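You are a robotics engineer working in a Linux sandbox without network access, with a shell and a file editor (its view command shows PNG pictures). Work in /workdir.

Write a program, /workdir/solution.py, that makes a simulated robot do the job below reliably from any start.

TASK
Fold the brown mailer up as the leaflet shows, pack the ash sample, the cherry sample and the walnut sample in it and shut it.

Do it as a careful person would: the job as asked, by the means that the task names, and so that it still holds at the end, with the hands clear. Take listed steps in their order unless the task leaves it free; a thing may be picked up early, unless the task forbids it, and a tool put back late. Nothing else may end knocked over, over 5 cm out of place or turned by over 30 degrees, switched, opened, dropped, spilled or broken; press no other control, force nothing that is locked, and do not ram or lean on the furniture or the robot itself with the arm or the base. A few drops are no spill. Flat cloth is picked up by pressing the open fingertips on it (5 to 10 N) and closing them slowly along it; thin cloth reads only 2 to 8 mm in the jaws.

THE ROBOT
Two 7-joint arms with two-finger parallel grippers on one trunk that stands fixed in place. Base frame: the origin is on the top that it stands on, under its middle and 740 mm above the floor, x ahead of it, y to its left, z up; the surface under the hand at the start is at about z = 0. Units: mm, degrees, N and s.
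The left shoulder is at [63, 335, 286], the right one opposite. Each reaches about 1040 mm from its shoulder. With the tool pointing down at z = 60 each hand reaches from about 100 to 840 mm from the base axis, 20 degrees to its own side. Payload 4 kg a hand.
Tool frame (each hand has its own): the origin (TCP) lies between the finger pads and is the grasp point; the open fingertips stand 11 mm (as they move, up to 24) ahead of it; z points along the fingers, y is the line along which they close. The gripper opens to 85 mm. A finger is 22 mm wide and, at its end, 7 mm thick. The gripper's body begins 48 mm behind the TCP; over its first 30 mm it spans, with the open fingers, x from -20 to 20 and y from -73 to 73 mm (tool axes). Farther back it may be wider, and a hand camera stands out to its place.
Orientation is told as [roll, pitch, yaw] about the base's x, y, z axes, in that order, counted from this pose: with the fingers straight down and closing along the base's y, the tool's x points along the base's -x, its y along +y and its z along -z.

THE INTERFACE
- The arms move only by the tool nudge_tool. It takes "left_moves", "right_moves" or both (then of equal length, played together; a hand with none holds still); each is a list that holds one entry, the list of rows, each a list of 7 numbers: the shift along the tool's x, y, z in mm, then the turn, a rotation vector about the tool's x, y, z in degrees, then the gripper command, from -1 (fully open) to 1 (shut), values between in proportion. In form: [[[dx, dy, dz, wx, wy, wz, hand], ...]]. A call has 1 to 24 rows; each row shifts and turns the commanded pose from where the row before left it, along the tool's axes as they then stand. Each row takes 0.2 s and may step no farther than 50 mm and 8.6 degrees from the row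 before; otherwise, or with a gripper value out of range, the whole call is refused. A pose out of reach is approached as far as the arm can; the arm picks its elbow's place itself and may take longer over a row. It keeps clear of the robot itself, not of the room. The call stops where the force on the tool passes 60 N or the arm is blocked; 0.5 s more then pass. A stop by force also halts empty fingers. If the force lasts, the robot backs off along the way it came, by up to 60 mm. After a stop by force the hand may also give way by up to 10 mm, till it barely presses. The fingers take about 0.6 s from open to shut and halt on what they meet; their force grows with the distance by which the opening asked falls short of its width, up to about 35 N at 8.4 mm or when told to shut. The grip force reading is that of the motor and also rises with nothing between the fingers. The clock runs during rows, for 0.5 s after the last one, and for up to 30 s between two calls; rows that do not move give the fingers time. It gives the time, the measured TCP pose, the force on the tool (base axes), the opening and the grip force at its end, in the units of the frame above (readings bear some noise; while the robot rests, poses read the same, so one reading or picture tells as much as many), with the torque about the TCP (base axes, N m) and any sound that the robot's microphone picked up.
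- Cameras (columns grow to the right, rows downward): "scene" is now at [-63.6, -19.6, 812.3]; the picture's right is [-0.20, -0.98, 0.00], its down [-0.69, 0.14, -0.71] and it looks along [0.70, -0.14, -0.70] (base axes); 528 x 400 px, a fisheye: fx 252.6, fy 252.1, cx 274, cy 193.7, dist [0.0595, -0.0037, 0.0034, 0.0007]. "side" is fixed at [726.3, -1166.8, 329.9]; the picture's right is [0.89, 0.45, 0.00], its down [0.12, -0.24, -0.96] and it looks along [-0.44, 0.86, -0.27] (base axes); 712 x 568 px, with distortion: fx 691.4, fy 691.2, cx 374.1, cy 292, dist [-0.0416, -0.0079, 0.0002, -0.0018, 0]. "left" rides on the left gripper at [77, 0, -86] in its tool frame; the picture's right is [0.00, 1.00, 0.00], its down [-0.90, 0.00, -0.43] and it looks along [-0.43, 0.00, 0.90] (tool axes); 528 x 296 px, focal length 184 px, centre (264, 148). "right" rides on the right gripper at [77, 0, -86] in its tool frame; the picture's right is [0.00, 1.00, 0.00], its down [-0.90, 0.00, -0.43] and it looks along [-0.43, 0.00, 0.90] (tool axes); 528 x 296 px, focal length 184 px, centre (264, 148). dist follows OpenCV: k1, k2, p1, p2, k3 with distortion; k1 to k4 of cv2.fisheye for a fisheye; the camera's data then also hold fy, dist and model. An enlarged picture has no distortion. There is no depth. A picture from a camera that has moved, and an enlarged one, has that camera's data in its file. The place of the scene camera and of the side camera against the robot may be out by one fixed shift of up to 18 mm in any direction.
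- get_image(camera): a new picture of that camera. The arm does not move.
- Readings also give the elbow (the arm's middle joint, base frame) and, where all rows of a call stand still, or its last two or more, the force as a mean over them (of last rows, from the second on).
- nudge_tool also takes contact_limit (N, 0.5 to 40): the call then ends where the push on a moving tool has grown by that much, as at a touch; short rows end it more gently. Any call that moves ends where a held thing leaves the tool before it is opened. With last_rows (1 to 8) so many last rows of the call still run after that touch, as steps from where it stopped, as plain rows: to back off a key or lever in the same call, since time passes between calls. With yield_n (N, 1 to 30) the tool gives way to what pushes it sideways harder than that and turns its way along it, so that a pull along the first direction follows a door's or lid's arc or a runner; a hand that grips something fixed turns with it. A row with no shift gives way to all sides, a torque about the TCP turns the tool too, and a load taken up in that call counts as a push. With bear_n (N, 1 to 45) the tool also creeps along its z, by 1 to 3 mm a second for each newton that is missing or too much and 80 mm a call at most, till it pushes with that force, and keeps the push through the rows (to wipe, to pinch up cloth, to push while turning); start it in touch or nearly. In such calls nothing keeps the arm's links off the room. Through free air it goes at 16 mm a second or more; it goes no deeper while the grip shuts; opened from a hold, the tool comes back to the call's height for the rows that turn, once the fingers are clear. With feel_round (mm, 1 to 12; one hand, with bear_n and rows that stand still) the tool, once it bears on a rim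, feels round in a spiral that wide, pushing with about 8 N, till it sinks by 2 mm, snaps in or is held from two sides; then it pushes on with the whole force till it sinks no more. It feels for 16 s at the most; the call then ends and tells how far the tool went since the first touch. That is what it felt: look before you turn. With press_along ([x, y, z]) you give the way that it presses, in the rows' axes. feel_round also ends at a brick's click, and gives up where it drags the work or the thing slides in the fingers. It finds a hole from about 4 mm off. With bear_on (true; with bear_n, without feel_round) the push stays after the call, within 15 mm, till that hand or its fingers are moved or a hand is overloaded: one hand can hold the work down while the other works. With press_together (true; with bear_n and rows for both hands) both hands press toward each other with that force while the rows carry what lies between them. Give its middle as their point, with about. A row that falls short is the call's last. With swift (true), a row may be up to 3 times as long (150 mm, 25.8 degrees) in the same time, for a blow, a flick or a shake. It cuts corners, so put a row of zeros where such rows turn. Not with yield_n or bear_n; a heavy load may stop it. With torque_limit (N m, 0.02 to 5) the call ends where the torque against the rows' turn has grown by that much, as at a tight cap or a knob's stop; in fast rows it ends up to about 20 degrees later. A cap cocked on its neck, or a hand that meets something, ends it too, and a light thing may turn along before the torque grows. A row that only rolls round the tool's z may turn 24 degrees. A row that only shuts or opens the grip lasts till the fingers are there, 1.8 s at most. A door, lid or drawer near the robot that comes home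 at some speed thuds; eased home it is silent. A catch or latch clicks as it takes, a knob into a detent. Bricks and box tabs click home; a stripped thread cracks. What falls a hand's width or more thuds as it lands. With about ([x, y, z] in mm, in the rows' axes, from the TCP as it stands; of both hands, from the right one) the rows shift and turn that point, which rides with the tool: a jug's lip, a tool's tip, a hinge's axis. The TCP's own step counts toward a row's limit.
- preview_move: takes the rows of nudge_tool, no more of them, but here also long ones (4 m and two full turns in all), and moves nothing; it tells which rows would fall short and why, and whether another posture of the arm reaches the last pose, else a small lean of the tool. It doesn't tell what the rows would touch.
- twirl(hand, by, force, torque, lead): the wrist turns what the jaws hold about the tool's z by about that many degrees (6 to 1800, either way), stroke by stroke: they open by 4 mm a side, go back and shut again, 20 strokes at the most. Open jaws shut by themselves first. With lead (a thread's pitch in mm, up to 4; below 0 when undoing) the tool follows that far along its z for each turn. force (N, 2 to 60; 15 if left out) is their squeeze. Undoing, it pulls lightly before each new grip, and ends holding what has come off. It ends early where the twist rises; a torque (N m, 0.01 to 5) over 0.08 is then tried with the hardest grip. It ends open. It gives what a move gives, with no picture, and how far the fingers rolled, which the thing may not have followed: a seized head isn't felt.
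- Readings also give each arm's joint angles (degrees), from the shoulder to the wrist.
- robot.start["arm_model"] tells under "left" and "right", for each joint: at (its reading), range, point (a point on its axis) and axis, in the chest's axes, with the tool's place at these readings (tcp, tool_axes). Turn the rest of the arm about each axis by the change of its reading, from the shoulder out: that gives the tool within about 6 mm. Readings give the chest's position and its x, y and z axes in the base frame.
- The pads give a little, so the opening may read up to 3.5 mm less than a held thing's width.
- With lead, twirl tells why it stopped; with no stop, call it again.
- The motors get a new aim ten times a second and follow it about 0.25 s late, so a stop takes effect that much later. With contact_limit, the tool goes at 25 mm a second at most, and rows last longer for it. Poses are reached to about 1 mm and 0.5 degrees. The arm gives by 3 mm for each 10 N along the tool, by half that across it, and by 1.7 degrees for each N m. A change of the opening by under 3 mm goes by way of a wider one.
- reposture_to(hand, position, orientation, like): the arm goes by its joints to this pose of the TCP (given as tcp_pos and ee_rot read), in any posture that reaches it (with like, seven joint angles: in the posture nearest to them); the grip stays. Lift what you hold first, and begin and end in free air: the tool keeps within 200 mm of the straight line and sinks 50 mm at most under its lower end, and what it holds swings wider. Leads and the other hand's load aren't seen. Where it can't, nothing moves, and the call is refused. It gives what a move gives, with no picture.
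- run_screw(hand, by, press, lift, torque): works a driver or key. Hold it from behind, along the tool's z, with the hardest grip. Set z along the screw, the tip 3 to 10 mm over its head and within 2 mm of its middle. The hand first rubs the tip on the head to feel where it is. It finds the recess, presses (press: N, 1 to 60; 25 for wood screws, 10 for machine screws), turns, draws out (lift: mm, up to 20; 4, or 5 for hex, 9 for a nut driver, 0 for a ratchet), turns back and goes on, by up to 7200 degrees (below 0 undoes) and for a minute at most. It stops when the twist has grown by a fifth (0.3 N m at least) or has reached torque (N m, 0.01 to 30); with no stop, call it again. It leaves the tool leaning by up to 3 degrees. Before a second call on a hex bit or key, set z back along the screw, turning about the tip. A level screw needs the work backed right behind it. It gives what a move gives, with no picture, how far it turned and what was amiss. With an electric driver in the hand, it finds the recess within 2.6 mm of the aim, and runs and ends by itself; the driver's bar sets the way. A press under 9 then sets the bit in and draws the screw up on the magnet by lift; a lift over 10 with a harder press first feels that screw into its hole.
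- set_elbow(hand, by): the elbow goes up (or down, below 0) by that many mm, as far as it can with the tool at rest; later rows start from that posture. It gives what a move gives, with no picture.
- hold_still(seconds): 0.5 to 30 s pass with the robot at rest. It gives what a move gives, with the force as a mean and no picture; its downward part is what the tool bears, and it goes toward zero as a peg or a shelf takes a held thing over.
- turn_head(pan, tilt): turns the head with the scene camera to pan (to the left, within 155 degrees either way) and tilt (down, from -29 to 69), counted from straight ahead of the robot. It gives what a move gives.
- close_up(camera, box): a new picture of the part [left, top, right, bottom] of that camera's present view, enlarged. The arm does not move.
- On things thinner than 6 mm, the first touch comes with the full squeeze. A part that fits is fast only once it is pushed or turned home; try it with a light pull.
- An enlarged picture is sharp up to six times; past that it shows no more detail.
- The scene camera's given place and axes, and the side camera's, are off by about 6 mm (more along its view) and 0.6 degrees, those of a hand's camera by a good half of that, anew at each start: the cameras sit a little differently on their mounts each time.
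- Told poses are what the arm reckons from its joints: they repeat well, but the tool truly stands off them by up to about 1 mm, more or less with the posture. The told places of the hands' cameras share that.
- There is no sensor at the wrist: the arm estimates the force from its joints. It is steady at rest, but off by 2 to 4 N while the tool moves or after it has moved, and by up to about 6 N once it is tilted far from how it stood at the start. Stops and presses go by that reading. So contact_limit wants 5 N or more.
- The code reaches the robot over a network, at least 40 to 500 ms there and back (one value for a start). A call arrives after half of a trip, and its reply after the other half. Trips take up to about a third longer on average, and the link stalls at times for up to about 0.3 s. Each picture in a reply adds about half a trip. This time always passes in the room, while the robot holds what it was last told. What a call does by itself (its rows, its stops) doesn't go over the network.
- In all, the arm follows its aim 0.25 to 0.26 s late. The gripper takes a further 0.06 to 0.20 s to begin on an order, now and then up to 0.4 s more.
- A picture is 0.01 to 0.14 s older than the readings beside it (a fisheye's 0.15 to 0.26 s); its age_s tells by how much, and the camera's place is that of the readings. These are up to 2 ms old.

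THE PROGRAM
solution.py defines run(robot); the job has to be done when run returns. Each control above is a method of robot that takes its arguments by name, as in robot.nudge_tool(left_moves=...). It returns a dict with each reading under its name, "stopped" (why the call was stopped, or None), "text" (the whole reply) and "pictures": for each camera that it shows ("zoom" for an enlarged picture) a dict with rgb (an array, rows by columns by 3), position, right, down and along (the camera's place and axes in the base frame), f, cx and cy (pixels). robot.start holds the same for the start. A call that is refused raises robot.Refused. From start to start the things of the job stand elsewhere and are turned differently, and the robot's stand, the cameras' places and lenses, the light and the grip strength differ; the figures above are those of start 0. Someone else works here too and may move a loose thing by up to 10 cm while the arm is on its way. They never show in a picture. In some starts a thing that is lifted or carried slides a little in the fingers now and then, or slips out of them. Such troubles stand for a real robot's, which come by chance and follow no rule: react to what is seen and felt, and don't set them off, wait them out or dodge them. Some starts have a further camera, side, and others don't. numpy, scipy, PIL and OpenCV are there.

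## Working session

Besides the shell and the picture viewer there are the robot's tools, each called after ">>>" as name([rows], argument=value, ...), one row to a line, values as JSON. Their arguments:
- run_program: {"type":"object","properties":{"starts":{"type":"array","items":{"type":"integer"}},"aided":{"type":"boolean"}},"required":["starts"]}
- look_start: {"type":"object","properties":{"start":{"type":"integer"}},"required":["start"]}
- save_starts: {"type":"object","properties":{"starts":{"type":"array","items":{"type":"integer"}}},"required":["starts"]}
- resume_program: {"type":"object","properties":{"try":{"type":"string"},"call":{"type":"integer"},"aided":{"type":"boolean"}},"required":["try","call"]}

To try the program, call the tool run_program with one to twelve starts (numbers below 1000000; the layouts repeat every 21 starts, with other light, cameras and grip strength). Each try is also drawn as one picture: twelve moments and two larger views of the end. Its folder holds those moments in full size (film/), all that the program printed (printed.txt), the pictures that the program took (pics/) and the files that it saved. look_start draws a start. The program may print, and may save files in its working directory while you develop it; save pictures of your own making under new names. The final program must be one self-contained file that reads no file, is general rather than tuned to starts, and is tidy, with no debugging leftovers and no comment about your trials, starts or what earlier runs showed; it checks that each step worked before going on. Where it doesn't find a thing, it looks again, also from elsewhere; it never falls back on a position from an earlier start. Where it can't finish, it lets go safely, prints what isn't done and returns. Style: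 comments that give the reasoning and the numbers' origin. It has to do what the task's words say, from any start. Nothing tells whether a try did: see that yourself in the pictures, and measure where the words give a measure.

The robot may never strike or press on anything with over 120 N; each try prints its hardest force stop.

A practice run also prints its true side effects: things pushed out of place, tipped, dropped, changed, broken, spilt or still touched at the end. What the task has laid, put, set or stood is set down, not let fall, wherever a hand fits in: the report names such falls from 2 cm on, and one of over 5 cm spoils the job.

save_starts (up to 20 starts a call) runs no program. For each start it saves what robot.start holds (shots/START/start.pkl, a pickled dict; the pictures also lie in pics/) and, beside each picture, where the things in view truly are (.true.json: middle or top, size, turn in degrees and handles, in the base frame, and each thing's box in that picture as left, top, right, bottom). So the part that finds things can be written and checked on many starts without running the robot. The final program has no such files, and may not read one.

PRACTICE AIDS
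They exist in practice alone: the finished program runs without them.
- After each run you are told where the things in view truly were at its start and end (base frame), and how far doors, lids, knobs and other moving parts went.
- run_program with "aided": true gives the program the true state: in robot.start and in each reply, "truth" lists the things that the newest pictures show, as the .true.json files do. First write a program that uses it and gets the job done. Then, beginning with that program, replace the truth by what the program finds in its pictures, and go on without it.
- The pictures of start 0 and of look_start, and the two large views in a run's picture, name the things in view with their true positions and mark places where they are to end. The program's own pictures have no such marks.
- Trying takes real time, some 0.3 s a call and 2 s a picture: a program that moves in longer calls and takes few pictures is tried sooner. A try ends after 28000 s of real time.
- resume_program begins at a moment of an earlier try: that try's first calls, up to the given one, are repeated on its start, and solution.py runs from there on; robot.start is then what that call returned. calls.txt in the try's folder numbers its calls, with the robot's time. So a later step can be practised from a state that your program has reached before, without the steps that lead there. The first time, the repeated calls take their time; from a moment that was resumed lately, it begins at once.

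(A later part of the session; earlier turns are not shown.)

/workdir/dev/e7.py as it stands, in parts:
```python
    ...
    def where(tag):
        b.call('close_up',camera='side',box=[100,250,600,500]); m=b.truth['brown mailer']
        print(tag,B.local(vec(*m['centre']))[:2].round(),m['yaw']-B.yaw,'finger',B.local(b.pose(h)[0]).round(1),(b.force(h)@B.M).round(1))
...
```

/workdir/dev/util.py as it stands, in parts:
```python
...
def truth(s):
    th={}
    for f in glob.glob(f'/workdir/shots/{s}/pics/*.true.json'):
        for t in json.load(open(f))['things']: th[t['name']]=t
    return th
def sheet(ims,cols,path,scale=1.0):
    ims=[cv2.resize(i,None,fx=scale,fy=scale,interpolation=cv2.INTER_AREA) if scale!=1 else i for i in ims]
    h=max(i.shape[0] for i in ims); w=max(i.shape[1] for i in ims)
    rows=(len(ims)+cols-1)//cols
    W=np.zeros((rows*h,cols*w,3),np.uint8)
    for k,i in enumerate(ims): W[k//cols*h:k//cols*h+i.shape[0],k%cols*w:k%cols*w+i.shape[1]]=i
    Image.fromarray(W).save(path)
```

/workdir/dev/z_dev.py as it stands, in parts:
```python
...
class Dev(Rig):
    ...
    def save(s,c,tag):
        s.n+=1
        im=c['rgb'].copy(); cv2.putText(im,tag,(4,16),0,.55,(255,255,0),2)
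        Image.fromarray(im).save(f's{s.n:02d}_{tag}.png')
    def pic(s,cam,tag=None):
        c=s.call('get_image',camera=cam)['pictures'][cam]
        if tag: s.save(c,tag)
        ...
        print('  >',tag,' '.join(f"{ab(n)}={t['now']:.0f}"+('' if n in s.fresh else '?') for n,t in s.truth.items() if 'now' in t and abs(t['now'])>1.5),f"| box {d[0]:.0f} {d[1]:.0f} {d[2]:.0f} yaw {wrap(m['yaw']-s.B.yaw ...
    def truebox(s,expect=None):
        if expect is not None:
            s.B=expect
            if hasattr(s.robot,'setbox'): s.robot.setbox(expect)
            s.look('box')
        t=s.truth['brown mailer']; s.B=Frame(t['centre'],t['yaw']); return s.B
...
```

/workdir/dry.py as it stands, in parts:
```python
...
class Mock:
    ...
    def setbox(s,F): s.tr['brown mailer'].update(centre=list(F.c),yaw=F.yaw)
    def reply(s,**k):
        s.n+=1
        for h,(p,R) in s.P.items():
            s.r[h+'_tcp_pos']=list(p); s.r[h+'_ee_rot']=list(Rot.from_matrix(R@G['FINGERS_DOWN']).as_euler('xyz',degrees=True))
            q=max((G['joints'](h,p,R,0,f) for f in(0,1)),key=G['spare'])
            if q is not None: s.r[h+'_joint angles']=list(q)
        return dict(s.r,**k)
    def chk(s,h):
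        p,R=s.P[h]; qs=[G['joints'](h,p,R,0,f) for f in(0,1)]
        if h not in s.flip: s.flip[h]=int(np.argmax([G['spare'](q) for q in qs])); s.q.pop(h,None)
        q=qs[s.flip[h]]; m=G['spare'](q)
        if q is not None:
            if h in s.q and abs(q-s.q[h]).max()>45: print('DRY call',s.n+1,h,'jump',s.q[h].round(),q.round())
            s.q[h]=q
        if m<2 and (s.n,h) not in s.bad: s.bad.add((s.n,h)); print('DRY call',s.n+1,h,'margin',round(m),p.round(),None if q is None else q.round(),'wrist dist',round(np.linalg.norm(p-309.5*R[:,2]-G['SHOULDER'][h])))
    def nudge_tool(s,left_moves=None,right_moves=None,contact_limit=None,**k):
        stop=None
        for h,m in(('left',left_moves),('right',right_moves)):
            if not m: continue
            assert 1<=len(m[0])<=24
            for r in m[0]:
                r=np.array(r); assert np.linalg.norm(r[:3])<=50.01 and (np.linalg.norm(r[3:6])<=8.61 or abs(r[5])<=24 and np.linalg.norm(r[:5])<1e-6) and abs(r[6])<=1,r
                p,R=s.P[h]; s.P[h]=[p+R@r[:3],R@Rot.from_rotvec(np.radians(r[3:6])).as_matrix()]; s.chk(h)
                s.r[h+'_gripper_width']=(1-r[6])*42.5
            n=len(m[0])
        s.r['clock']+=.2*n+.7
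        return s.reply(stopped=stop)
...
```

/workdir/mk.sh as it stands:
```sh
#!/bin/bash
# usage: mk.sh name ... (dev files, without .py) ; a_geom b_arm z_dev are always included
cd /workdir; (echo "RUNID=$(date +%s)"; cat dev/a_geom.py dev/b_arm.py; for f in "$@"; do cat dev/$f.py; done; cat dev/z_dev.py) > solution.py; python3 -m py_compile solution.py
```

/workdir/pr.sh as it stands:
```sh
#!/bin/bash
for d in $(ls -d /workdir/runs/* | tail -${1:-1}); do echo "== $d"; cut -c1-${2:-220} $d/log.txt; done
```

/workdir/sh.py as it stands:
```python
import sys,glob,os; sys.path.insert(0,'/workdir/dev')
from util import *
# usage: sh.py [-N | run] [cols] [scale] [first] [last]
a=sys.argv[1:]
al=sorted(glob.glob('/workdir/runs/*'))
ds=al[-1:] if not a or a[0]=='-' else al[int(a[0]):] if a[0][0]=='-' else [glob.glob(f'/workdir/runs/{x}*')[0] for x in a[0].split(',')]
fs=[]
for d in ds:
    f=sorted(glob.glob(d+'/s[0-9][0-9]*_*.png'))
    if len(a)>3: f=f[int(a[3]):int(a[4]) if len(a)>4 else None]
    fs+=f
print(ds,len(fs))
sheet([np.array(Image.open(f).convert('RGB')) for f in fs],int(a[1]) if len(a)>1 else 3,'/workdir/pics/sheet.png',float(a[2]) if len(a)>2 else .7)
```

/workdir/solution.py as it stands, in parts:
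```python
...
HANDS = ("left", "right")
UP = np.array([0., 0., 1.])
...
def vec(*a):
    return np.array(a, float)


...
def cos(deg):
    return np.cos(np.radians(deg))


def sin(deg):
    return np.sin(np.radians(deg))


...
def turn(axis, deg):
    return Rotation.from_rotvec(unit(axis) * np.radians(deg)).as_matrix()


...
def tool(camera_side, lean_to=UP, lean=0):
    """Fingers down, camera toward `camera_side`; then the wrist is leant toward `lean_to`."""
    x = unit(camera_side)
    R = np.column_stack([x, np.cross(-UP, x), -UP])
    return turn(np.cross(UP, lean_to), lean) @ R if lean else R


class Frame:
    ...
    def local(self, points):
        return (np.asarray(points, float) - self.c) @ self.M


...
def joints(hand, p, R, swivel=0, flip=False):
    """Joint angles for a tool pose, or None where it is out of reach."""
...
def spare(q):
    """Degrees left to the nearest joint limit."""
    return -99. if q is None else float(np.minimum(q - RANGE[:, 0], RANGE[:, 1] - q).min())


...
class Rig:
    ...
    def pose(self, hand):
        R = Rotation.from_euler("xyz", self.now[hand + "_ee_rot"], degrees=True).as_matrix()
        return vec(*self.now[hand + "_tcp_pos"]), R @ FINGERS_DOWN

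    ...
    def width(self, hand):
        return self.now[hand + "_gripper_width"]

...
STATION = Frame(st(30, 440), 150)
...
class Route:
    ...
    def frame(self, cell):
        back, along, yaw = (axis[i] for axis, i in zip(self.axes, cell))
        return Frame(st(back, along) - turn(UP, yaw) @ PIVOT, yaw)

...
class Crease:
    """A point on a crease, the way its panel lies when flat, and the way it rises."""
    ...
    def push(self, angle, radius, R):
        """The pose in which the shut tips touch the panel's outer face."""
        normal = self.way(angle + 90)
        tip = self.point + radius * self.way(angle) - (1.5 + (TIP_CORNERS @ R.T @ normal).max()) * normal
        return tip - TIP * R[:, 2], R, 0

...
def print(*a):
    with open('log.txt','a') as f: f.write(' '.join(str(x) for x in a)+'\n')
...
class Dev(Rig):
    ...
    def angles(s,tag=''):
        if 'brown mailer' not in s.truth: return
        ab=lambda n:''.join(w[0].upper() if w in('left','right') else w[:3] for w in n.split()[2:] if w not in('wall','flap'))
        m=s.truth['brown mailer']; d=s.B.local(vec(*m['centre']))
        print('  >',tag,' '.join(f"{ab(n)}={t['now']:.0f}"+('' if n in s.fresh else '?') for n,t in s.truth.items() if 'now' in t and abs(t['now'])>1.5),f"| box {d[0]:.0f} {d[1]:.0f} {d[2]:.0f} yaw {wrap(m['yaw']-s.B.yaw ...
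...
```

>>> resume_program(try="031_start17", call=18, aided=true)

```text
start 17: the program ran to its end; ended at 41 s after 0 calls; force stops 0; side effects: none; picture: runs/033_start17/film.png
truly, at the start (base frame, mm): brown mailer middle [282.0, -366.0, 2.0], turned -170.0 degrees; ash sample middle [453.0, -730.0, 8.0], turned 83.0 degrees; brown mailer inside top [282.0, -370.0, 3.0], turned -170.0 degrees; cherry sample middle [518.0, -658.0, 8.0], turned 145.0 degrees; walnut sample middle [663.0, -526.0, 8.0], turned -173.0 degrees; leaflet middle [531.0, -78.0, 133.0], turned -41.0 degrees; brown mailer left lid wing middle [432.0, -532.0, 2.0], turned to 0.0 degrees (shut 90.0, open 0.0); brown mailer left front ear middle [390.0, -249.0, 2.0], turned to -0.0 degrees (shut 90.0, open 0.0); brown mailer lid middle [316.0, -553.0, 2.0], turned to 0.0 degrees (shut 90.0, open 0.0); brown mailer left back ear middle [424.0, -436.0, 2.0], turned to 0.0 degrees (shut 90.0, open 0.0); brown mailer tuck flap middle [333.0, -642.0, 2.0], turned to -0.0 degrees (shut 90.0, open 0.0); brown mailer back wall middle [299.0, -460.0, 2.0], turned to -0.0 degrees (shut 90.0, open 0.0); brown mailer front wall middle [264.0, -272.0, 2.0], turned to 0.0 degrees (shut 90.0, open 0.0); brown mailer left outer wall middle [417.0, -341.0, 2.0], turned to 0.0 degrees (shut 90.0, open 0.0); brown mailer right lid wing middle [200.0, -575.0, 2.0], turned to 0.0 degrees (shut 90.0, open 0.0); brown mailer left wall top middle [455.0, -334.0, 2.0], turned to 0.0 degrees (shut 90.0, open 0.0)
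truly, at the end (base frame, mm): brown mailer middle [331.0, -291.0, 2.0], turned 150.0 degrees; ash sample middle [453.0, -730.0, 8.0], turned 83.0 degrees; brown mailer inside top [329.0, -295.0, 3.0], turned 150.0 degrees; cherry sample middle [518.0, -658.0, 8.0], turned 145.0 degrees; walnut sample middle [663.0, -526.0, 8.0], turned -173.0 degrees; brown mailer right front ear middle [267.0, -146.0, 2.0], turned to 0.0 degrees (shut 90.0, open 0.0); brown mailer left lid wing middle [338.0, -515.0, 2.0], turned to 0.1 degrees (shut 90.0, open 0.0); brown mailer right wall top middle [178.0, -204.0, 2.0], turned to 0.0 degrees (shut 90.0, open 0.0); brown mailer right outer wall middle [211.0, -222.0, 2.0], turned to 0.0 degrees (shut 90.0, open 0.0); brown mailer right inner wall middle [146.0, -185.0, 2.0], turned to 0.0 degrees (shut 90.0, open 0.0); brown mailer tuck flap middle [191.0, -535.0, 2.0], turned to 0.3 degrees (shut 90.0, open 0.0); brown mailer lid middle [236.0, -456.0, 2.0], turned to -0.0 degrees (shut 90.0, open 0.0); brown mailer left back ear middle [394.0, -437.0, 2.0], turned to 0.0 degrees (shut 90.0, open 0.0); brown mailer front wall middle [378.0, -208.0, 2.0], turned to 0.0 degrees (shut 90.0, open 0.0); brown mailer right back ear middle [173.0, -310.0, 2.0], turned to 0.0 degrees (shut 90.0, open 0.0); brown mailer back wall middle [283.0, -375.0, 2.0], turned to -0.0 degrees (shut 90.0, open 0.0)
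truly, parts that move: brown mailer left lid wing turns from 90 (shut) to 0 (open) degrees: 0 at the start, 0 to 0.1 on the way, 0.1 at the end; brown mailer left front ear turns from 90 (shut) to 0 (open) degrees: -0 at the start, -0 to -0 on the way, -0 at the end; brown mailer lid turns from 90 (shut) to 0 (open) degrees: 0 at the start, 0 to 0 on the way, -0 at the end; brown mailer left back ear turns from 90 (shut) to 0 (open) degrees: 0 at the start, 0 to 0 on the way, 0 at the end; brown mailer tuck flap turns from 90 (shut) to 0 (open) degrees: -0 at the start, -0 to 0.3 on the way, 0.3 at the end; brown mailer back wall turns from 90 (shut) to 0 (open) degrees: -0 at the start, -0 to -0 on the way, -0 at the end; brown mailer front wall turns from 90 (shut) to 0 (open) degrees: 0 at the start, 0 to 0 on the way, 0 at the end; brown mailer left outer wall turns from 90 (shut) to 0 (open) degrees: 0 at the start, 0 to 0 on the way, 0 at the end
```

```bash
cd /workdir && ./pr.sh 1 | cut -c1-160; python3 sh.py - 5 .4 1
```

```text
== /workdir/runs/033_start17
Traceback (most recent call last):
  File "solution.py", line 650, in run
    try: main(Dev(robot))
         ~~~~^^^^^^^^^^^^
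  File "solution.py", line 581, in main
    B=b.truebox(STATION)
  File "solution.py", line 646, in truebox
    if hasattr(s.robot,'setbox'): s.robot.setbox(expect)
                                  ~~~~~~~~~~~~~~^^^^^^^^
TypeError: Robot.__getattr__.<locals>.call() takes 0 positional arguments but 1 was given

['/workdir/runs/033_start17'] 0
Traceback (most recent call last):
  File "/workdir/sh.py", line 13, in <module>
    sheet([np.array(Image.open(f).convert('RGB')) for f in fs],int(a[1]) if len(a)>1 else 3,'/workdir/pics/sheet.png',float(a[2]) if len(a)>2 else .7)
    ~~~~~^^^^^^^^^^^^^^^^^^^^^^^^^^^^^^^^^^^^^^^^^^^^^^^^^^^^^^^^^^^^^^^^^^^^^^^^^^^^^^^^^^^^^^^^^^^^^^^^^^^^^^^^^^^^^^^^^^^^^^^^^^^^^^^^^^^^^^^^^^^^^
  File "/workdir/dev/util.py", line 37, in sheet
    h=max(i.shape[0] for i in ims); w=max(i.shape[1] for i in ims)
ValueError: max() iterable argument is empty
```

View /workdir/pics/sheet.png

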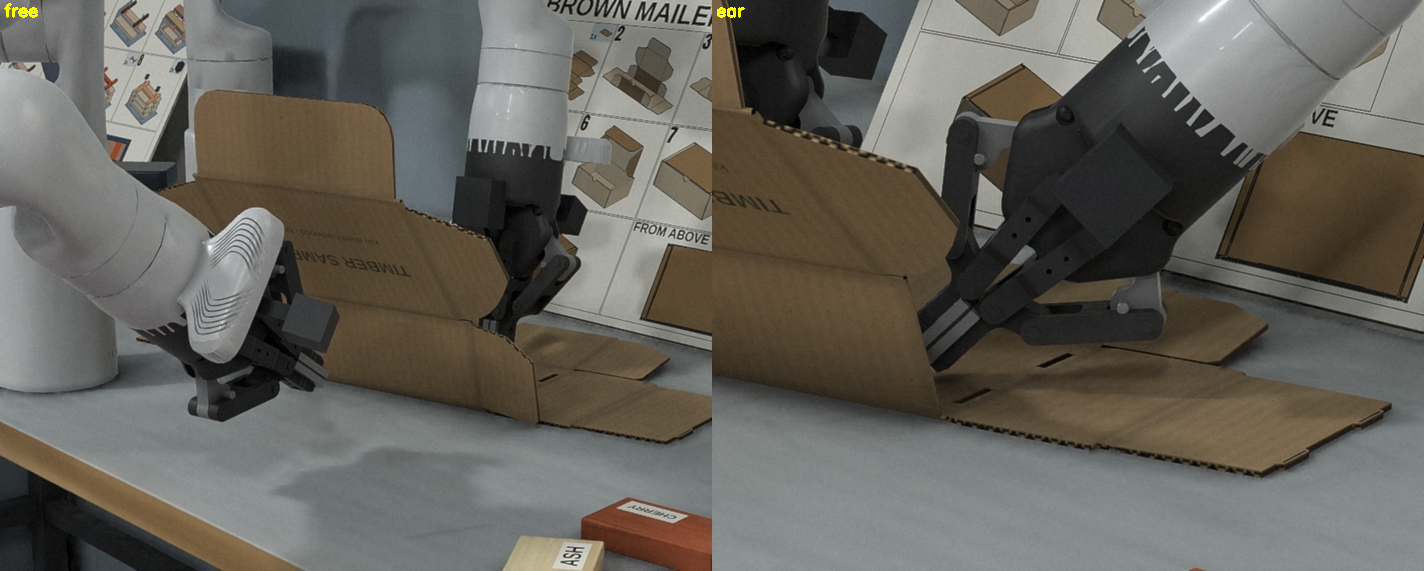

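```bash
cd /workdir && sed -i "s/if hasattr(s.robot,'setbox')/if type(s.robot).__name__=='Mock'/" dev/z_dev.py && ./mk.sh c_blank d_steer f_prim g_fold e18 && timeout 300 python3 dry.py 17 1
```

```text
ok
calls 89 clock 146
```

>>> resume_program(try="031_start17", call=18, aided=true)

```text
start 17: the program ran to its end; ended at 227 s after 86 calls; force stops 0; side effects: sample box is still touched; sample box right dust is still touched; picture: runs/034_start17/film.png
truly, at the start (base frame, mm): brown mailer middle [282.0, -366.0, 2.0], turned -170.0 degrees; ash sample middle [453.0, -730.0, 8.0], turned 83.0 degrees; brown mailer inside top [282.0, -370.0, 3.0], turned -170.0 degrees; cherry sample middle [518.0, -658.0, 8.0], turned 145.0 degrees; walnut sample middle [663.0, -526.0, 8.0], turned -173.0 degrees; leaflet middle [531.0, -78.0, 133.0], turned -41.0 degrees; brown mailer left lid wing middle [432.0, -532.0, 2.0], turned to 0.0 degrees (shut 90.0, open 0.0); brown mailer left front ear middle [390.0, -249.0, 2.0], turned to -0.0 degrees (shut 90.0, open 0.0); brown mailer lid middle [316.0, -553.0, 2.0], turned to 0.0 degrees (shut 90.0, open 0.0); brown mailer left back ear middle [424.0, -436.0, 2.0], turned to 0.0 degrees (shut 90.0, open 0.0); brown mailer tuck flap middle [333.0, -642.0, 2.0], turned to -0.0 degrees (shut 90.0, open 0.0); brown mailer back wall middle [299.0, -460.0, 2.0], turned to -0.0 degrees (shut 90.0, open 0.0); brown mailer front wall middle [264.0, -272.0, 2.0], turned to 0.0 degrees (shut 90.0, open 0.0); brown mailer left outer wall middle [417.0, -341.0, 2.0], turned to 0.0 degrees (shut 90.0, open 0.0); brown mailer right lid wing middle [200.0, -575.0, 2.0], turned to 0.0 degrees (shut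 90.0, open 0.0); brown mailer left wall top middle [455.0, -334.0, 2.0], turned to 0.0 degrees (shut 90.0, open 0.0)
truly, at the end (base frame, mm): brown mailer middle [273.0, -256.0, 2.0], turned 169.0 degrees; ash sample middle [453.0, -730.0, 8.0], turned 83.0 degrees; brown mailer inside top [272.0, -260.0, 3.0], turned 169.0 degrees; cherry sample middle [518.0, -658.0, 8.0], turned 145.0 degrees; walnut sample middle [663.0, -526.0, 8.0], turned -173.0 degrees; brown mailer back wall middle [263.0, -308.0, 35.0], turned to 105.2 degrees (shut 90.0, open 0.0); brown mailer left lid wing middle [376.0, -344.0, 124.0], turned to 11.7 degrees (shut 90.0, open 0.0); brown mailer front wall middle [284.0, -195.0, 36.0], turned to 88.6 degrees (shut 90.0, open 0.0); brown mailer lid middle [259.0, -326.0, 121.0], turned to -43.0 degrees (shut 90.0, open 0.0); brown mailer left back ear middle [388.0, -334.0, 34.0], turned to -3.3 degrees (shut 90.0, open 0.0); brown mailer left outer wall middle [408.0, -282.0, 2.0], turned to 0.1 degrees (shut 90.0, open 0.0); brown mailer left front ear middle [410.0, -208.0, 34.0], turned to -22.0 degrees (shut 90.0, open 0.0); brown mailer left inner wall middle [467.0, -293.0, 31.0], turned to 53.4 degrees (shut 90.0, open 0.0); brown mailer right back ear middle [138.0, -297.0, 37.0], turned to -27.3 degrees (shut 90.0, open 0.0); brown mailer right outer wall middle [137.0, -231.0, 2.0], turned to 0.0 degrees (shut 90.0, open 0.0); brown mailer left wall top middle [446.0, -289.0, 2.0], turned to 4.1 degrees (shut 90.0, open 0.0)
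truly, parts that move: brown mailer left lid wing turns from 90 (shut) to 0 (open) degrees: 0 at the start, -1.6 to 27.5 on the way, 11.7 at the end; brown mailer left front ear turns from 90 (shut) to 0 (open) degrees: -0 at the start, -44.5 to -0 on the way, -22 at the end; brown mailer lid turns from 90 (shut) to 0 (open) degrees: 0 at the start, -75.4 to 15.1 on the way, -43 at the end; brown mailer left back ear turns from 90 (shut) to 0 (open) degrees: 0 at the start, -57.1 to 16.1 on the way, -3.3 at the end; brown mailer tuck flap turns from 90 (shut) to 0 (open) degrees: -0 at the start, -0 to 67.2 on the way, 25.9 at the end; brown mailer back wall turns from 90 (shut) to 0 (open) degrees: -0 at the start, -0 to 154.6 on the way, 105.2 at the end; brown mailer front wall turns from 90 (shut) to 0 (open) degrees: 0 at the start, 0 to 151.1 on the way, 88.6 at the end; brown mailer left outer wall turns from 90 (shut) to 0 (open) degrees: 0 at the start, -8.4 to 6.3 on the way, 0.1 at the end
```

```bash
cd /workdir && ./pr.sh 1 | cut -c1-160; python3 sh.py - 5 .4 1
```

```text
== /workdir/runs/034_start17
  > box  | box 1 2 2 yaw 0 tilt 0
edge give 8.8 shift 0.0 #9 t53 l -70.3 -105.6 23.3 F 2.1 -11.3 4.7 w52
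lifted give 5.7 #10 t58 l -70.9 -52.7 90.8 F 1.3 -5.4 8.2 w51
short 6.8 #13 t65 l 54.6 -28.4 58.7 F 2.2 -9.6 8.5 w0
short 2.0 #14 t66 l 54.4 -25.4 54.9 F 4.0 -11.1 12.9 w0
short -0.2 #15 t67 l 54.6 -24.1 53.0 F 4.3 -10.4 13.6 w0
  > front Rfroear=-44 fro=151 Lfroear=-44 | box 0 1 2 yaw 1 tilt 0
  > free Rfroear=-22 fro=90 Lfroear=-22 | box 0 1 2 yaw 1 tilt 0
edge give 7.3 shift 0.0 #27 t95 r -55.8 289.0 23.0 F 0.5 13.5 0.2 w54
lifted give 5.7 #28 t99 r -57.5 250.5 80.8 F -2.6 7.7 8.0 w51
short 9.8 #35 t119 r -70.7 40.1 51.9 F 1.0 15.4 17.5 w0
short 3.2 #36 t120 r -70.6 36.9 47.9 F -0.4 15.0 22.9 w0
short -1.0 #37 t120 r -70.6 35.2 45.2 F 1.1 14.1 21.4 w0
  > back Rfroear=-22? tuc=26 lid=-75 Lbacear=-57 fro=90 Rbacear=-57 bac=155 Lfroear=-22 | box -4 0 2 yaw 0 tilt 0
  > free Rfroear=-22 tuc=26 lid=-39 Lbacear=-31 fro=90 Rbacear=-57? bac=84 Lfroear=-22 | box -4 0 2 yaw 0 tilt 0
  > moved Rfroear=-22 tuc=26? lid=-39 Lbacear=-31 fro=90 Rbacear=-31 bac=84 Lfroear=-22? | box 0 0 2 yaw 0 tilt 0
EARS #48 t143 l 63.8 -8.9 27.6 F 9.8 -8.3 30.2 w0 | r -259.3 203.1 79.8 F 0.1 1.0 0.6 w0
short 9.8 #50 t152 r -94.9 29.1 44.7 F -31.7 1.7 14.4 w0
short -12.5 #51 t152 r -86.2 36.6 40.6 F -20.7 3.7 9.7 w0
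  > ear Rfroear=-22? Llidwin=28 tuc=26? lid=-66 Lbacear=16 fro=89 Rbacear=-30 bac=104 Lout=-2 Ltop=2 Lfroear=-22 | box 62 -8 2 yaw 4 tilt 1
  > free Rfroear=-22 Llidwin=12? tuc=26? lid=-44 Lbacear=4 fro=89 Rbacear=-30 bac=94 Lfroear=-22 | box 56 -16 2 yaw 9 tilt 0
short 2.0 #58 t174 r -80.4 -26.2 35.6 F -1.1 -0.9 -0.4 w0
short 0.2 #59 t175 r -79.3 -27.1 35.8 F -0.8 -0.8 -0.3 w0
  > ear Rfroear=-22? Llidwin=12 tuc=26? lid=-43 Lbacear=4 fro=89 Rbacear=-30 bac=94 Lfroear=-22 | box 55 -15 2 yaw 9 tilt 0
  > free Rfroear=-22 Llidwin=12? tuc=26? lid=-43 Lbacear=3 fro=89 Rbacear=-30 bac=94 Lfroear=-22 | box 55 -15 2 yaw 9 tilt 0
SIDE #64 t188 l 62.4 -6.7 27.6 F 6.2 -5.5 28.9 w0 | r -230.5 -0.2 100.9 F -1.0 -1.0 -0.9 w0
edge give 7.2 shift 0.0 #66 t193 r -221.4 2.7 22.9 F -10.6 0.2 0.6 w52
lifted give 0.3 #67 t198 r -171.1 2.2 85.2 F -2.7 -0.1 0.7 w50
  > under Rfroear=-22 Llidwin=12? tuc=26? lid=-42 Lbacear=3 fro=89 Rbacear=-30 bac=93 Linn=38 Lfroear=-22 | box 0 0 2 yaw 0 tilt 0
  > up Rfroear=-22? Llidwin=12 tuc=26? lid=-45 Lbacear=-6 fro=89 Rbacear=-30 bac=104 Lout=4 Ltop=17 Linn=94 Lfroear=-22 | box 20 8 2 yaw 6 tilt 0
  > roll90 Rfroear=-22? Llidwin=12 tuc=26? lid=-45 Lbacear=-7 fro=89 Rbacear=-30 bac=104 Lout=5 Ltop=17 Linn=93 Lfroear=-22 | box 21 9 2 yaw 6 tilt 0
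roll #76 t216 r -118.5 -7.5 75.2 F -24.9 -2.5 -2.0 w66
  > roll135 Rfroear=-22? Llidwin=12 tuc=26? lid=-47 Lbacear=-8 fro=89 Rbacear=-29 bac=106 Lout=6 Ltop=16 Linn=94 Lfroear=-22 | box 22 9 2 yaw 7 tilt 0
roll #78 t219 r -110.9 -8.4 73.0 F -34.7 -3.1 2.0 w48
  > roll165 Rfroear=-22? Llidwin=12 tuc=26? lid=-47 Lbacear=-8 fro=89 Rbacear=-29 bac=106 Lout=6 Ltop=16 Linn=94 Lfroear=-22 | box 23 9 2 yaw 7 tilt 0
roll #80 t220 r -118.3 -8.6 75.3 F -32.4 -4.0 15.5 w31
  > pinch Rfroear=-22? Llidwin=12 tuc=26? lid=-47 Lbacear=-8 fro=89 Rbacear=-29 bac=106 Lout=6 Ltop=16 Linn=94 Lfroear=-22 | box 23 9 2 yaw 7 tilt 0
pinch #83 t223 r -128.2 -8.7 76.8 F -33.6 -2.4 17.5 w12
  > free Rfroear=-22? Llidwin=12 tuc=26? lid=-43 Lbacear=-3 fro=89 Rbacear=-27 bac=105 Ltop=4 Linn=53 Lfroear=-22 | box 17 8 2 yaw 9 tilt 0
['/workdir/runs/034_start17'] 16
```

View /workdir/pics/sheet.png

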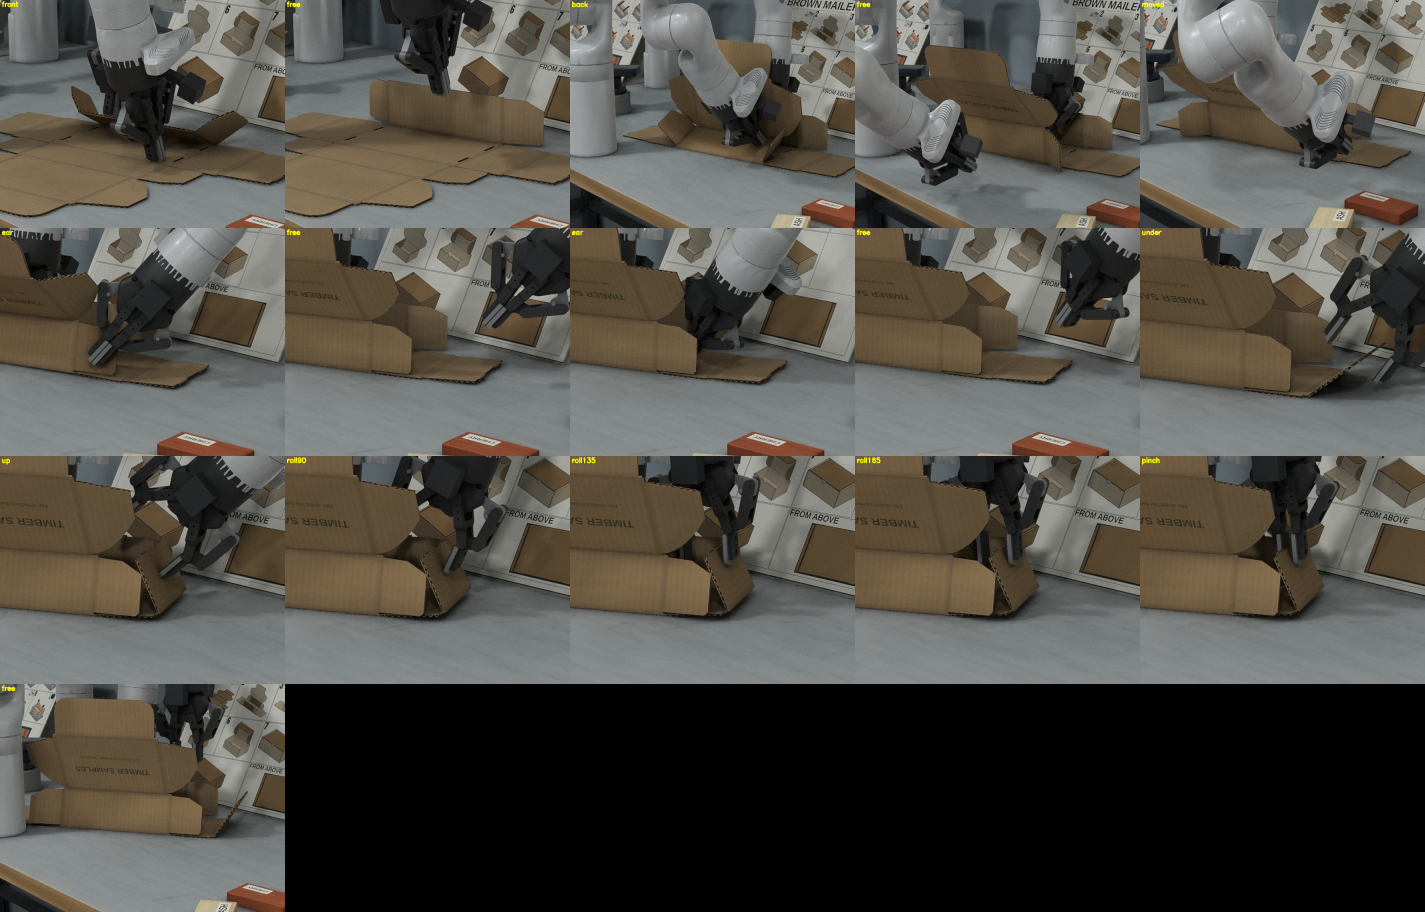

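```bash
cd /workdir
cat > dev/h_model.py <<'E'
def panels():
    """{name: (parent, a point on its crease, the crease's axis, outline)}, all as they lie in the blank."""
    def band(half, near, far):
        return [(-half, near), (half, near), (half, far), (-half, far)]

    X, Y = vec(1, 0, 0), vec(0, 1, 0)
    tree = {"base": (None, (0, 0), X, band(103, -61.5, 61.5)),
            "front": ("base", (0, -61.5), -X, band(100, -61.5, -129.5)),
            "back": ("base", (0, 61.5), X, band(100, 61.5, 130.8)),
            "lid": ("back", (0, 130.8), X, band(91.3, 130.8, 250.4)),
            "tuck": ("lid", (0, 250.4), X, [(-89, 250.4), (89, 250.4), (89, 295), (84, 306), (72, 311.5),
                                            (-72, 311.5), (-84, 306), (-89, 295)])}
    ear = vec((100, 63.5), (153, 63.5), (157, 67), (157, 112), (133, 125), (100, 127.5))
    for side in (1, -1):
        for name, parent, outline in (
                ("front ear", "front", ear * [1, -1]), ("back ear", "back", ear),
                ("wing", "lid", [(91.3, 132), (110, 137), (125, 149), (140, 167), (152, 185), (152, 223), (91.3, 245)]),
                ("outer", "base", [(103, -62), (172.2, -62), (172.2, 62), (103, 62)]),
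                ("top", ("outer", side), [(172.2, -62), (179.4, -59), (179.4, 59), (172.2, 62)]),
                ("inner", ("top", side), [(179.4, -59), (245, -55), (245, 55), (179.4, 59)])):
            outline = np.multiply(outline, [side, 1])
            tree[name, side] = (parent, outline[0], -side * Y, outline)
    return {name: (parent, vec(*point, 1.5), axis, np.array([(*p, 1.5) for p in outline]))
            for name, (parent, point, axis, outline) in tree.items()}


PANELS = panels()


def folded(frame, angles):
    """{name: (R, t)} that take each panel from the blank to its place in the room."""
    places = {None: (frame.M, frame.c)}
    for name, (parent, point, axis, _) in PANELS.items():
        (R, t), bend = places[parent], turn(axis, angles.get(name, 0))
        places[name] = (R @ bend, t + R @ (point - bend @ point))
    del places[None]
    return places


E
cat > dev/coll.py <<'E'
"""dev only: point cloud of the hand, clearances. load(G) binds the solution's globals."""
import numpy as np, functools
G={}
def load(g): G.update(g)
def bar(a,b,r,hx,g=3.):
    a,b=np.array(a,float),np.array(b,float); L=np.linalg.norm(b-a); d=(b-a)/L; n=np.array([-d[1],d[0]])
    ts=np.linspace(0,L,int(L/g)+2); ring=[a+t*d+s*r*n for t in ts for s in(-1,1)]+[c+r*np.array([np.cos(k),np.sin(k)]) for c in(a,b) for k in np.arange(0,6.28,.5)]
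    return np.array([(x,*p) for p in ring for x in np.linspace(-hx,hx,int(2*hx/6)+2)]+[(x,*(a+t*d)) for t in ts for x in(-hx,hx)])
def box(lo,hi,g=5.):
    ax=[np.linspace(l,h,int((h-l)/g)+2) for l,h in zip(lo,hi)]; P=np.stack(np.meshgrid(*ax,indexing='ij'),-1).reshape(-1,3)
    return P[((P==np.array(lo))|(P==np.array(hi))).any(1)]
def cyl(r,z0,z1,g=7.): return np.array([(r*np.cos(a),r*np.sin(a),z) for a in np.arange(0,6.28,g/r) for z in np.linspace(z0,z1,int((z1-z0)/g)+2)])
@functools.lru_cache(200)
def cloud(w):
    """tool frame; {part: points}"""
    y=w/2; tip=float(G['ahead'](w)); th=.8*(1-w/85)
    drv=(30.6+31.5*np.cos(th)+3.76*np.sin(th),-83.5+31.5*np.sin(th)-3.76*np.cos(th))
    t=np.vstack([box((-9.5,y,tip-3),(9.5,y+6.2,tip),2.5),box((-11,y,tip-7),(11,y+6.7,tip-2),2.5)])
    f=np.vstack([box((-11,y,tip-37.5),(11,y+6.7,tip-7),3),box((-8,y+6,tip-40),(8,y+12.6,tip-7),3)])
    l=np.vstack([bar((y+7,tip-44.5),(y+25.7,tip-51),6,13.5),bar((y+25.7,tip-51),drv,6,13.5),bar((13.2,-77.5),(y+7,tip-44.5),5.5,19.5),bar((30.6,-83.5),drv,6,13.5)])
    m=lambda P:np.vstack([P,P*[1,-1,1]])
    body=np.vstack([box((-30,-38,-95),(30,38,-68),6),cyl(40,-145,-80),cyl(46,-310,-145,12),box((-55,-20,-136),(-38,20,-101))])
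    cam=np.vstack([box((40,-18,-108),(92,18,-72)),box((40,-46,-185),(72,46,-150),7)])
    return {'tip':m(t),'finger':m(f),'link':m(l),'body':body,'cam':cam}
def poly_dist(P,poly):
    A=poly[:,:2]; Bb=np.roll(A,-1,0); Q=P[:,None,:2]; e=Bb-A
    k=np.clip(((Q-A)*e).sum(-1)/(e*e).sum(-1),0,1); d=np.linalg.norm(Q-A-k[...,None]*e,axis=-1).min(1)
    cr=e[:,0]*(Q-A)[...,1]-e[:,1]*(Q-A)[...,0]
    ang=np.arctan2((Q-A)[...,1],(Q-A)[...,0]); ins=abs(((np.roll(ang,-1,1)-ang+np.pi)%(2*np.pi)-np.pi).sum(1))>3
    d=np.where(ins,0,d); return np.hypot(d,np.maximum(abs(P[:,2]-1.5)-1.5,0))
def world(p,R,w): return {k:p+P@R.T for k,P in cloud(int(round(w))).items()}
def clear(p,R,w,frame,angles,skip=(),upto=12):
    out={}; W=world(p,R,w)
    for name,(M,t) in G['folded'](frame,angles).items():
        if name in skip: continue
        poly=G['PANELS'][name][3]; lo,hi=poly.min(0)-upto,poly.max(0)+upto
        for part,P in W.items():
            Q=(P-t)@M; Q=Q[((Q>lo)&(Q<hi)).all(1)]
            if len(Q):
                d=poly_dist(Q,poly).min()
                if d<upto: out[part,name]=d
    for part,P in W.items():
        if part not in('tip','finger') and P[:,2].min()<upto+8: out[part,'table']=P[:,2].min()
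        s,t=P@G['BACK'],P@G['ALONG']; d=((222+.58*P[:,2]-s)*.87)[(P[:,2]<270)&(t>140)&(t<765)]
        if len(d) and d.min()<upto+10: out[part,'leaflet']=d.min()
    return out
def seg(P,A,B): return G['off_segment'](P,A,B)
def robot_clear(poses):
    """poses {hand:(p,R,w)} -> clearances between the robot's own parts"""
    from scipy.spatial import cKDTree
    out={}; W={h:np.vstack(list(world(*poses[h]).values()))[::3] for h in poses}; L={}
    for h,(p,R,w) in poses.items():
        a=G['arm_points'](h,p,R)
        if a is None: continue
        S,E,Wr=a; L[h]=[(S*[1,1,0],S+[0,0,40]),(S,E),(E,Wr)]
        link=np.vstack([np.linspace(S,E,15),np.linspace(E,Wr,15)])
        out[h,'mast']=min(seg(W[h],np.array([-25,0,0.]),np.array([-45,0,800.])).min()-60,seg(link,np.array([-25,0,0.]),np.array([-45,0,800.])).min()-110)
    out['hand','hand']=cKDTree(W['left']).query(W['right'])[0].min()
    for h,o in(('left','right'),('right','left')):
        if o in L: out[h,'arm '+o]=min(seg(W[h],*l).min() for l in L[o])-50
        if h in L: out[h,'own column']=seg(W[h],*L[h][0]).min()-50
    return out
def draw(path,frame,angles,poses,views=((0,),(1,),(2,)),scale=1.1):
    import cv2
    ims=[]
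    for ax in((0,1),(0,2),(1,2)):
        im=np.full((480,560,3),255,np.uint8); f=lambda P:np.stack([280+scale*frame.local(P)[:,ax[0]],(240 if ax==(0,1) else 440)-scale*frame.local(P)[:,ax[1]]],1).astype(np.int32)
        for i,(p,R,w) in enumerate(poses):
            for P in world(p,R,w).values():
                for q in f(P): cv2.circle(im,tuple(int(x) for x in q),0,[(200,0,0),(0,140,0),(160,0,160),(0,0,0)][i%4],-1)
        for name,(M,t) in G['folded'](frame,angles).items(): cv2.polylines(im,[f(t+G['PANELS'][name][3]@M.T)],True,(0,90,220),1)
        ims.append(im)
    cv2.imwrite(path,np.hstack(ims))
E
cat > /tmp/ov.py <<'E'
import sys,runpy,json,glob,numpy as np,cv2
sys.path.insert(0,'/workdir/dev'); import coll
G=runpy.run_path('/workdir/solution.py'); coll.load(G)
fs=sorted(glob.glob('/workdir/runs/034_start17/pics/*')); print(len(fs),[f.split('/')[-1] for f in fs[:40:2]])
print(open([f for f in fs if f.endswith('json')][3]).read()[:900])
E
./mk.sh c_blank h_model d_steer f_prim g_fold e18; python3 /tmp/ov.py
```

```text
38 ['025_zoom.json', '026_side.json', '027_zoom.json', '047_zoom.json', '051_zoom.json', '075_zoom.json', '077_zoom.json', '085_zoom.json', '092_zoom.json', '095_zoom.json', '102_zoom.json', '105_zoom.json', '115_zoom.json', '117_zoom.json', '119_zoom.json', '121_zoom.json', '124_zoom.json', '127_zoom.json', '130_zoom.json']
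{"position": [489.4, -1694.2, 408.6], "right": [0.9965, 0.084, 0.0], "down": [0.0189, -0.2241, -0.9744], "along": [-0.0818, 0.9709, -0.2249], "f": 2580.8, "cx": 429.3, "cy": 247.8, "age_s": 0.073}
```

```bash
cd /workdir && python3 - <<'E'
s=open('/workdir/dev/z_dev.py').read()
s=s.replace("""        Image.fromarray(im).save(f's{s.n:02d}_{tag}.png')
""","""        Image.fromarray(im).save(f's{s.n:02d}_{tag}.png')
        import pickle; pickle.dump(dict(cam={k:v for k,v in c.items() if k!='rgb'},poses={h:(*s.pose(h),s.width(h)) for h in HANDS},truth=dict(s.truth)),open(f's{s.n:02d}_{tag}.pkl','wb'))
""")
s=s.replace("    def truebox(s,","""    def expect(s,skip=(),**a):
        if type(s.robot).__name__=='Mock': s.robot.expect(skip,a)
    def truebox(s,""")
open('/workdir/dev/z_dev.py','w').write(s)
s=open('/workdir/dry.py').read()
s=s.replace("G=runpy.run_path('/workdir/solution.py')","G=runpy.run_path('/workdir/solution.py')\nimport coll; coll.load(G); C=os.environ.get('C')")
s=s.replace("    def reply(s,**k):\n","""    ang={}; skip=(); near={}
    def expect(s,skip,a):
        s.skip=skip; s.ang.update(a.pop('angles',{})); s.ang.update(a)
    def collide(s,hands):
        if not C or not int(C.split('-')[0])<=s.n+1<=int(C.split('-')[1]): return
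        t=s.tr['brown mailer']; F=G['Frame'](t['centre'],t['yaw']); poses={h:(*s.P[h],s.r[h+'_gripper_width']) for h in s.P}
        o={k:v for k,v in coll.robot_clear(poses).items() if v<25}
        for h in hands: o.update({(h[0],*k):v for k,v in coll.clear(*poses[h],F,s.ang,s.skip,7).items() if not(k[0] in('tip','finger') and k[1] in('base',))})
        for k,v in o.items(): s.near[k]=min(v,s.near.get(k,99))
    def reply(s,**k):
        if s.near:
            import traceback; fr=[f for f in traceback.extract_stack() if f.filename.endswith('solution.py') and f.name not in('call','move','to','by','run','grip')]
            print('#%d'%(s.n+1),'/'.join(f.name for f in fr[1:]),'; '.join(' '.join(str(x).replace("'",'') for x in k)+' %.0f'%v for k,v in s.near.items())); s.near={}
""")
s=s[:s.index("        for h,m in(('left',left_moves)")]+"""        ms={h:m[0] for h,m in(('left',left_moves),('right',right_moves)) if m}; n=len(next(iter(ms.values()))); assert 1<=n<=24
        for i in range(n):
            for h,m in ms.items():
                r=np.array(m[i]); assert np.linalg.norm(r[:3])<=50.01 and (np.linalg.norm(r[3:6])<=8.61 or abs(r[5])<=24 and np.linalg.norm(r[:5])<1e-6) and abs(r[6])<=1,r
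                p,R=s.P[h]; s.r[h+'_gripper_width']=(1-r[6])*42.5
                for f in((.33,.67,1) if C and np.linalg.norm(r[:3])>12 else (1,)):
                    s.P[h]=[p+f*R@r[:3],R@Rot.from_rotvec(f*np.radians(r[3:6])).as_matrix()]; s.collide([h])
                s.chk(h)
"""+s[s.index("        s.r['clock']+=.2*n+.7"):]
open('/workdir/dry.py','w').write(s)
E
cat > dev/ov.py <<'E'
"""overlay the models on a saved look: python3 dev/ov.py runs/NNN/sXX_tag.pkl ..."""
import sys,runpy,pickle,numpy as np,cv2
sys.path.insert(0,'/workdir/dev'); import coll
G=runpy.run_path('/workdir/solution.py'); coll.load(G)
def angles_of(truth):
    a={}
    for n,t in truth.items():
        if 'now' not in t: continue
        w=n.split()[2:]; side={'left':-1,'right':1}.get(w[0]); k=' '.join(w[1:] if side else w)
        k={'lid wing':'wing','outer wall':'outer','wall top':'top','inner wall':'inner','tuck flap':'tuck','back wall':'back','front wall':'front'}.get(k,k)
        a[(k,side) if side else k]=t['now']
    return a
if __name__=='__main__':
    ims=[]
    for f in sys.argv[1:]:
        d=pickle.load(open(f,'rb')); im=cv2.imread(f[:-3]+'png'); pr=lambda P:np.stack(G['dproject'](d['cam'],P),1).round().astype(np.int32)
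        for h,p in d['poses'].items():
            for P in coll.world(*p).values():
                for q in pr(P[::2]):
                    if 0<=q[0]<im.shape[1] and 0<=q[1]<im.shape[0]: im[q[1],q[0]]=(0,255,0)
        t=d['truth']['brown mailer']
        for n,(M,c) in G['folded'](G['Frame'](t['centre'],t['yaw']),angles_of(d['truth'])).items(): cv2.polylines(im,[pr(c+G['PANELS'][n][3]@M.T)],True,(255,0,255),1)
        ims.append(im)
    h=min(i.shape[0] for i in ims); cv2.imwrite('/workdir/pics/sheet.png',np.hstack([i[:h] for i in ims]))
E
cat > /tmp/ears.py <<'E'
import sys,runpy,itertools,numpy as np
sys.path.insert(0,'/workdir/dev'); import coll
G=runpy.run_path('/workdir/solution.py'); coll.load(G); globals().update({k:v for k,v in G.items() if k[0]!='_'})
B=STATION; side=-1; end=1; out,inward=side*B.U,-end*B.V; hand='right'
for a,z,r in((-55,34,52),(-20,32,44),(20,30,44),(60,27,44),(100,24,44),(130,21,44),(154,18,44)):
    c=Crease(B(side*100,end*62.3,z),out,inward); res=[]
    for lean,slant,roll in itertools.product((25,35,45),(-20,0,20,40),(0,45,90,135)):
        way=out*cos(slant)+inward*sin(slant); R=tool(turn(UP,side*roll)@(side*np.cross(way,UP)),way,lean)
        p,R,w=c.push(a,r,R); m=max(spare(joints(hand,p,R,0,f)) for f in(0,1)); worst=20; who=''
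        for back,lid in((82,-45),(90,-30)):
            o=coll.clear(p,R,0,B,{'back':back,'lid':lid,'front':90,'tuck':26,('back ear',side):a,('front ear',side):-22},(),20)
            for k,v in o.items():
                if k[0] in('tip','finger') and (k[1]==('back ear',side) or k[1] in('base',('outer',side),'back')): continue
                if v<worst: worst,who=v,k
        if m>3: res.append((round(worst),lean,slant,roll,who[0][0]+str(who[1])[2:7] if who else ''))
    res.sort(reverse=True); print(a,res[:7])
print(B.local(B.c+tool(turn(UP,side*90)@(side*np.cross(out,UP)))[:,0]),B.local(B.c+tool((side*np.cross(out,UP)))[:,0]))
E
./mk.sh c_blank h_model d_steer f_prim g_fold e18; timeout 500 python3 /tmp/ears.py
```

```text
(no output)
```

```bash
cd /workdir && cat > /tmp/t.py <<'E'
import sys,runpy,time,numpy as np
sys.path.insert(0,'/workdir/dev'); import coll
G=runpy.run_path('/workdir/solution.py'); coll.load(G); globals().update({k:v for k,v in G.items() if k[0]!='_'})
print({k:len(v) for k,v in coll.cloud(0).items()})
B=STATION; t=time.time()
for i in range(10): o=coll.clear(B(-130,80,50),tool(-B.V),0,B,{'back':84,'lid':-39},(),20)
print((time.time()-t)/10,o)
E
timeout 100 python3 /tmp/t.py; ps aux --sort=-%cpu | head -4
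```

```text
USER       PID %CPU %MEM    VSZ   RSS TTY      STAT START   TIME COMMAND
root        51  2.9  0.0      0     0 ?        S    18:48   8:41 [kswapd0]
root         1  0.2  0.3  64976 12976 ?        S<Ll 18:48   0:41 /process_api --firecracker-init --addr 0.0.0.0:2024 --max-ws-buffer-size 32768 --block-local-connections --log-vsock-port 5002 --control-vsock-port 5001 --listen-vsock-port 2024 --tcp-readiness-only --auth-required
```

```bash
cd /workdir && cat log.txt; rm log.txt
```

```text
-55 [(3, 45, 0, 90, "lwing'"), (2, 45, 20, 90, "lwing'"), (1, 45, -20, 90, "bwing'"), (0, 45, 40, 135, "lwing'"), (0, 45, 40, 90, "lwing'"), (0, 45, 40, 45, "lwing'"), (0, 45, 40, 0, "lwing'")]
-20 [(13, 45, -20, 90, "bwing'"), (13, 45, -20, 45, "lwing'"), (12, 45, 0, 90, 'lback '), (12, 45, 0, 45, "lwing'"), (10, 45, 20, 45, "lwing'"), (9, 45, 40, 135, 'lback '), (9, 35, 20, 90, 'lback ')]
20 [(19, 45, -20, 45, 'lback '), (18, 45, 0, 45, 'lback '), (18, 45, -20, 90, 'lback '), (17, 35, -20, 45, 'lback '), (16, 45, 0, 90, 'lback '), (16, 45, 0, 0, 'lback '), (15, 45, 20, 45, 'lback ')]
60 [(20, 45, 0, 0, ''), (19, 45, 20, 45, 'lback '), (19, 45, 20, 0, 'lback '), (19, 45, 0, 45, 'lback '), (19, 45, -20, 45, 'lback '), (18, 45, 0, 90, 'lback '), (17, 45, 40, 45, 'cfront')]
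100 [(20, 45, 20, 135, ''), (20, 45, 20, 0, ''), (20, 45, 0, 45, ''), (19, 45, 20, 90, 'lfront'), (19, 45, 20, 45, 'cfront'), (19, 45, 0, 0, 'lback '), (18, 35, 40, 0, 'lback ')]
130 [(14, 45, 20, 135, "lwing'"), (13, 35, 40, 0, 'lback '), (12, 45, 20, 90, 'lfront'), (12, 45, 0, 45, 'lback '), (11, 45, 20, 0, 'cfront'), (11, 45, 0, 0, 'lback '), (11, 35, 20, 135, 'lback ')]
154 [(11, 35, 40, 90, 'lback '), (8, 35, 40, 0, 'lback '), (7, 45, 20, 0, 'cfront'), (5, 35, 20, 0, 'lback '), (5, 25, 40, 90, 'lback '), (5, 25, 40, 45, 'lback '), (4, 45, 40, 0, 'cont')]
[-1. -0.  0.] [ 0. -1.  0.]
{'tip': 444, 'finger': 1092, 'link': 3144, 'body': 1581, 'cam': 852}
0.010833311080932616 {('finger', 'back'): np.float64(17.536132874601403), ('link', 'back'): np.float64(2.030525460195892), ('link', 'lid'): np.float64(0.0), ('body', 'lid'): np.float64(3.052698558570083), ('tip', ('back ear', -1)): np.float64(2.646689090360831), ('finger', ('back ear', -1)): np.float64(0.0), ('link', ('back ear', -1)): np.float64(0.13383331223847206), ('finger', ('wing', -1)): np.float64(10.249734261633039), ('link', ('wing', -1)): np.float64(0.0), ('body', ('wing', -1)): np.float64(2.9713580210810013)}
```

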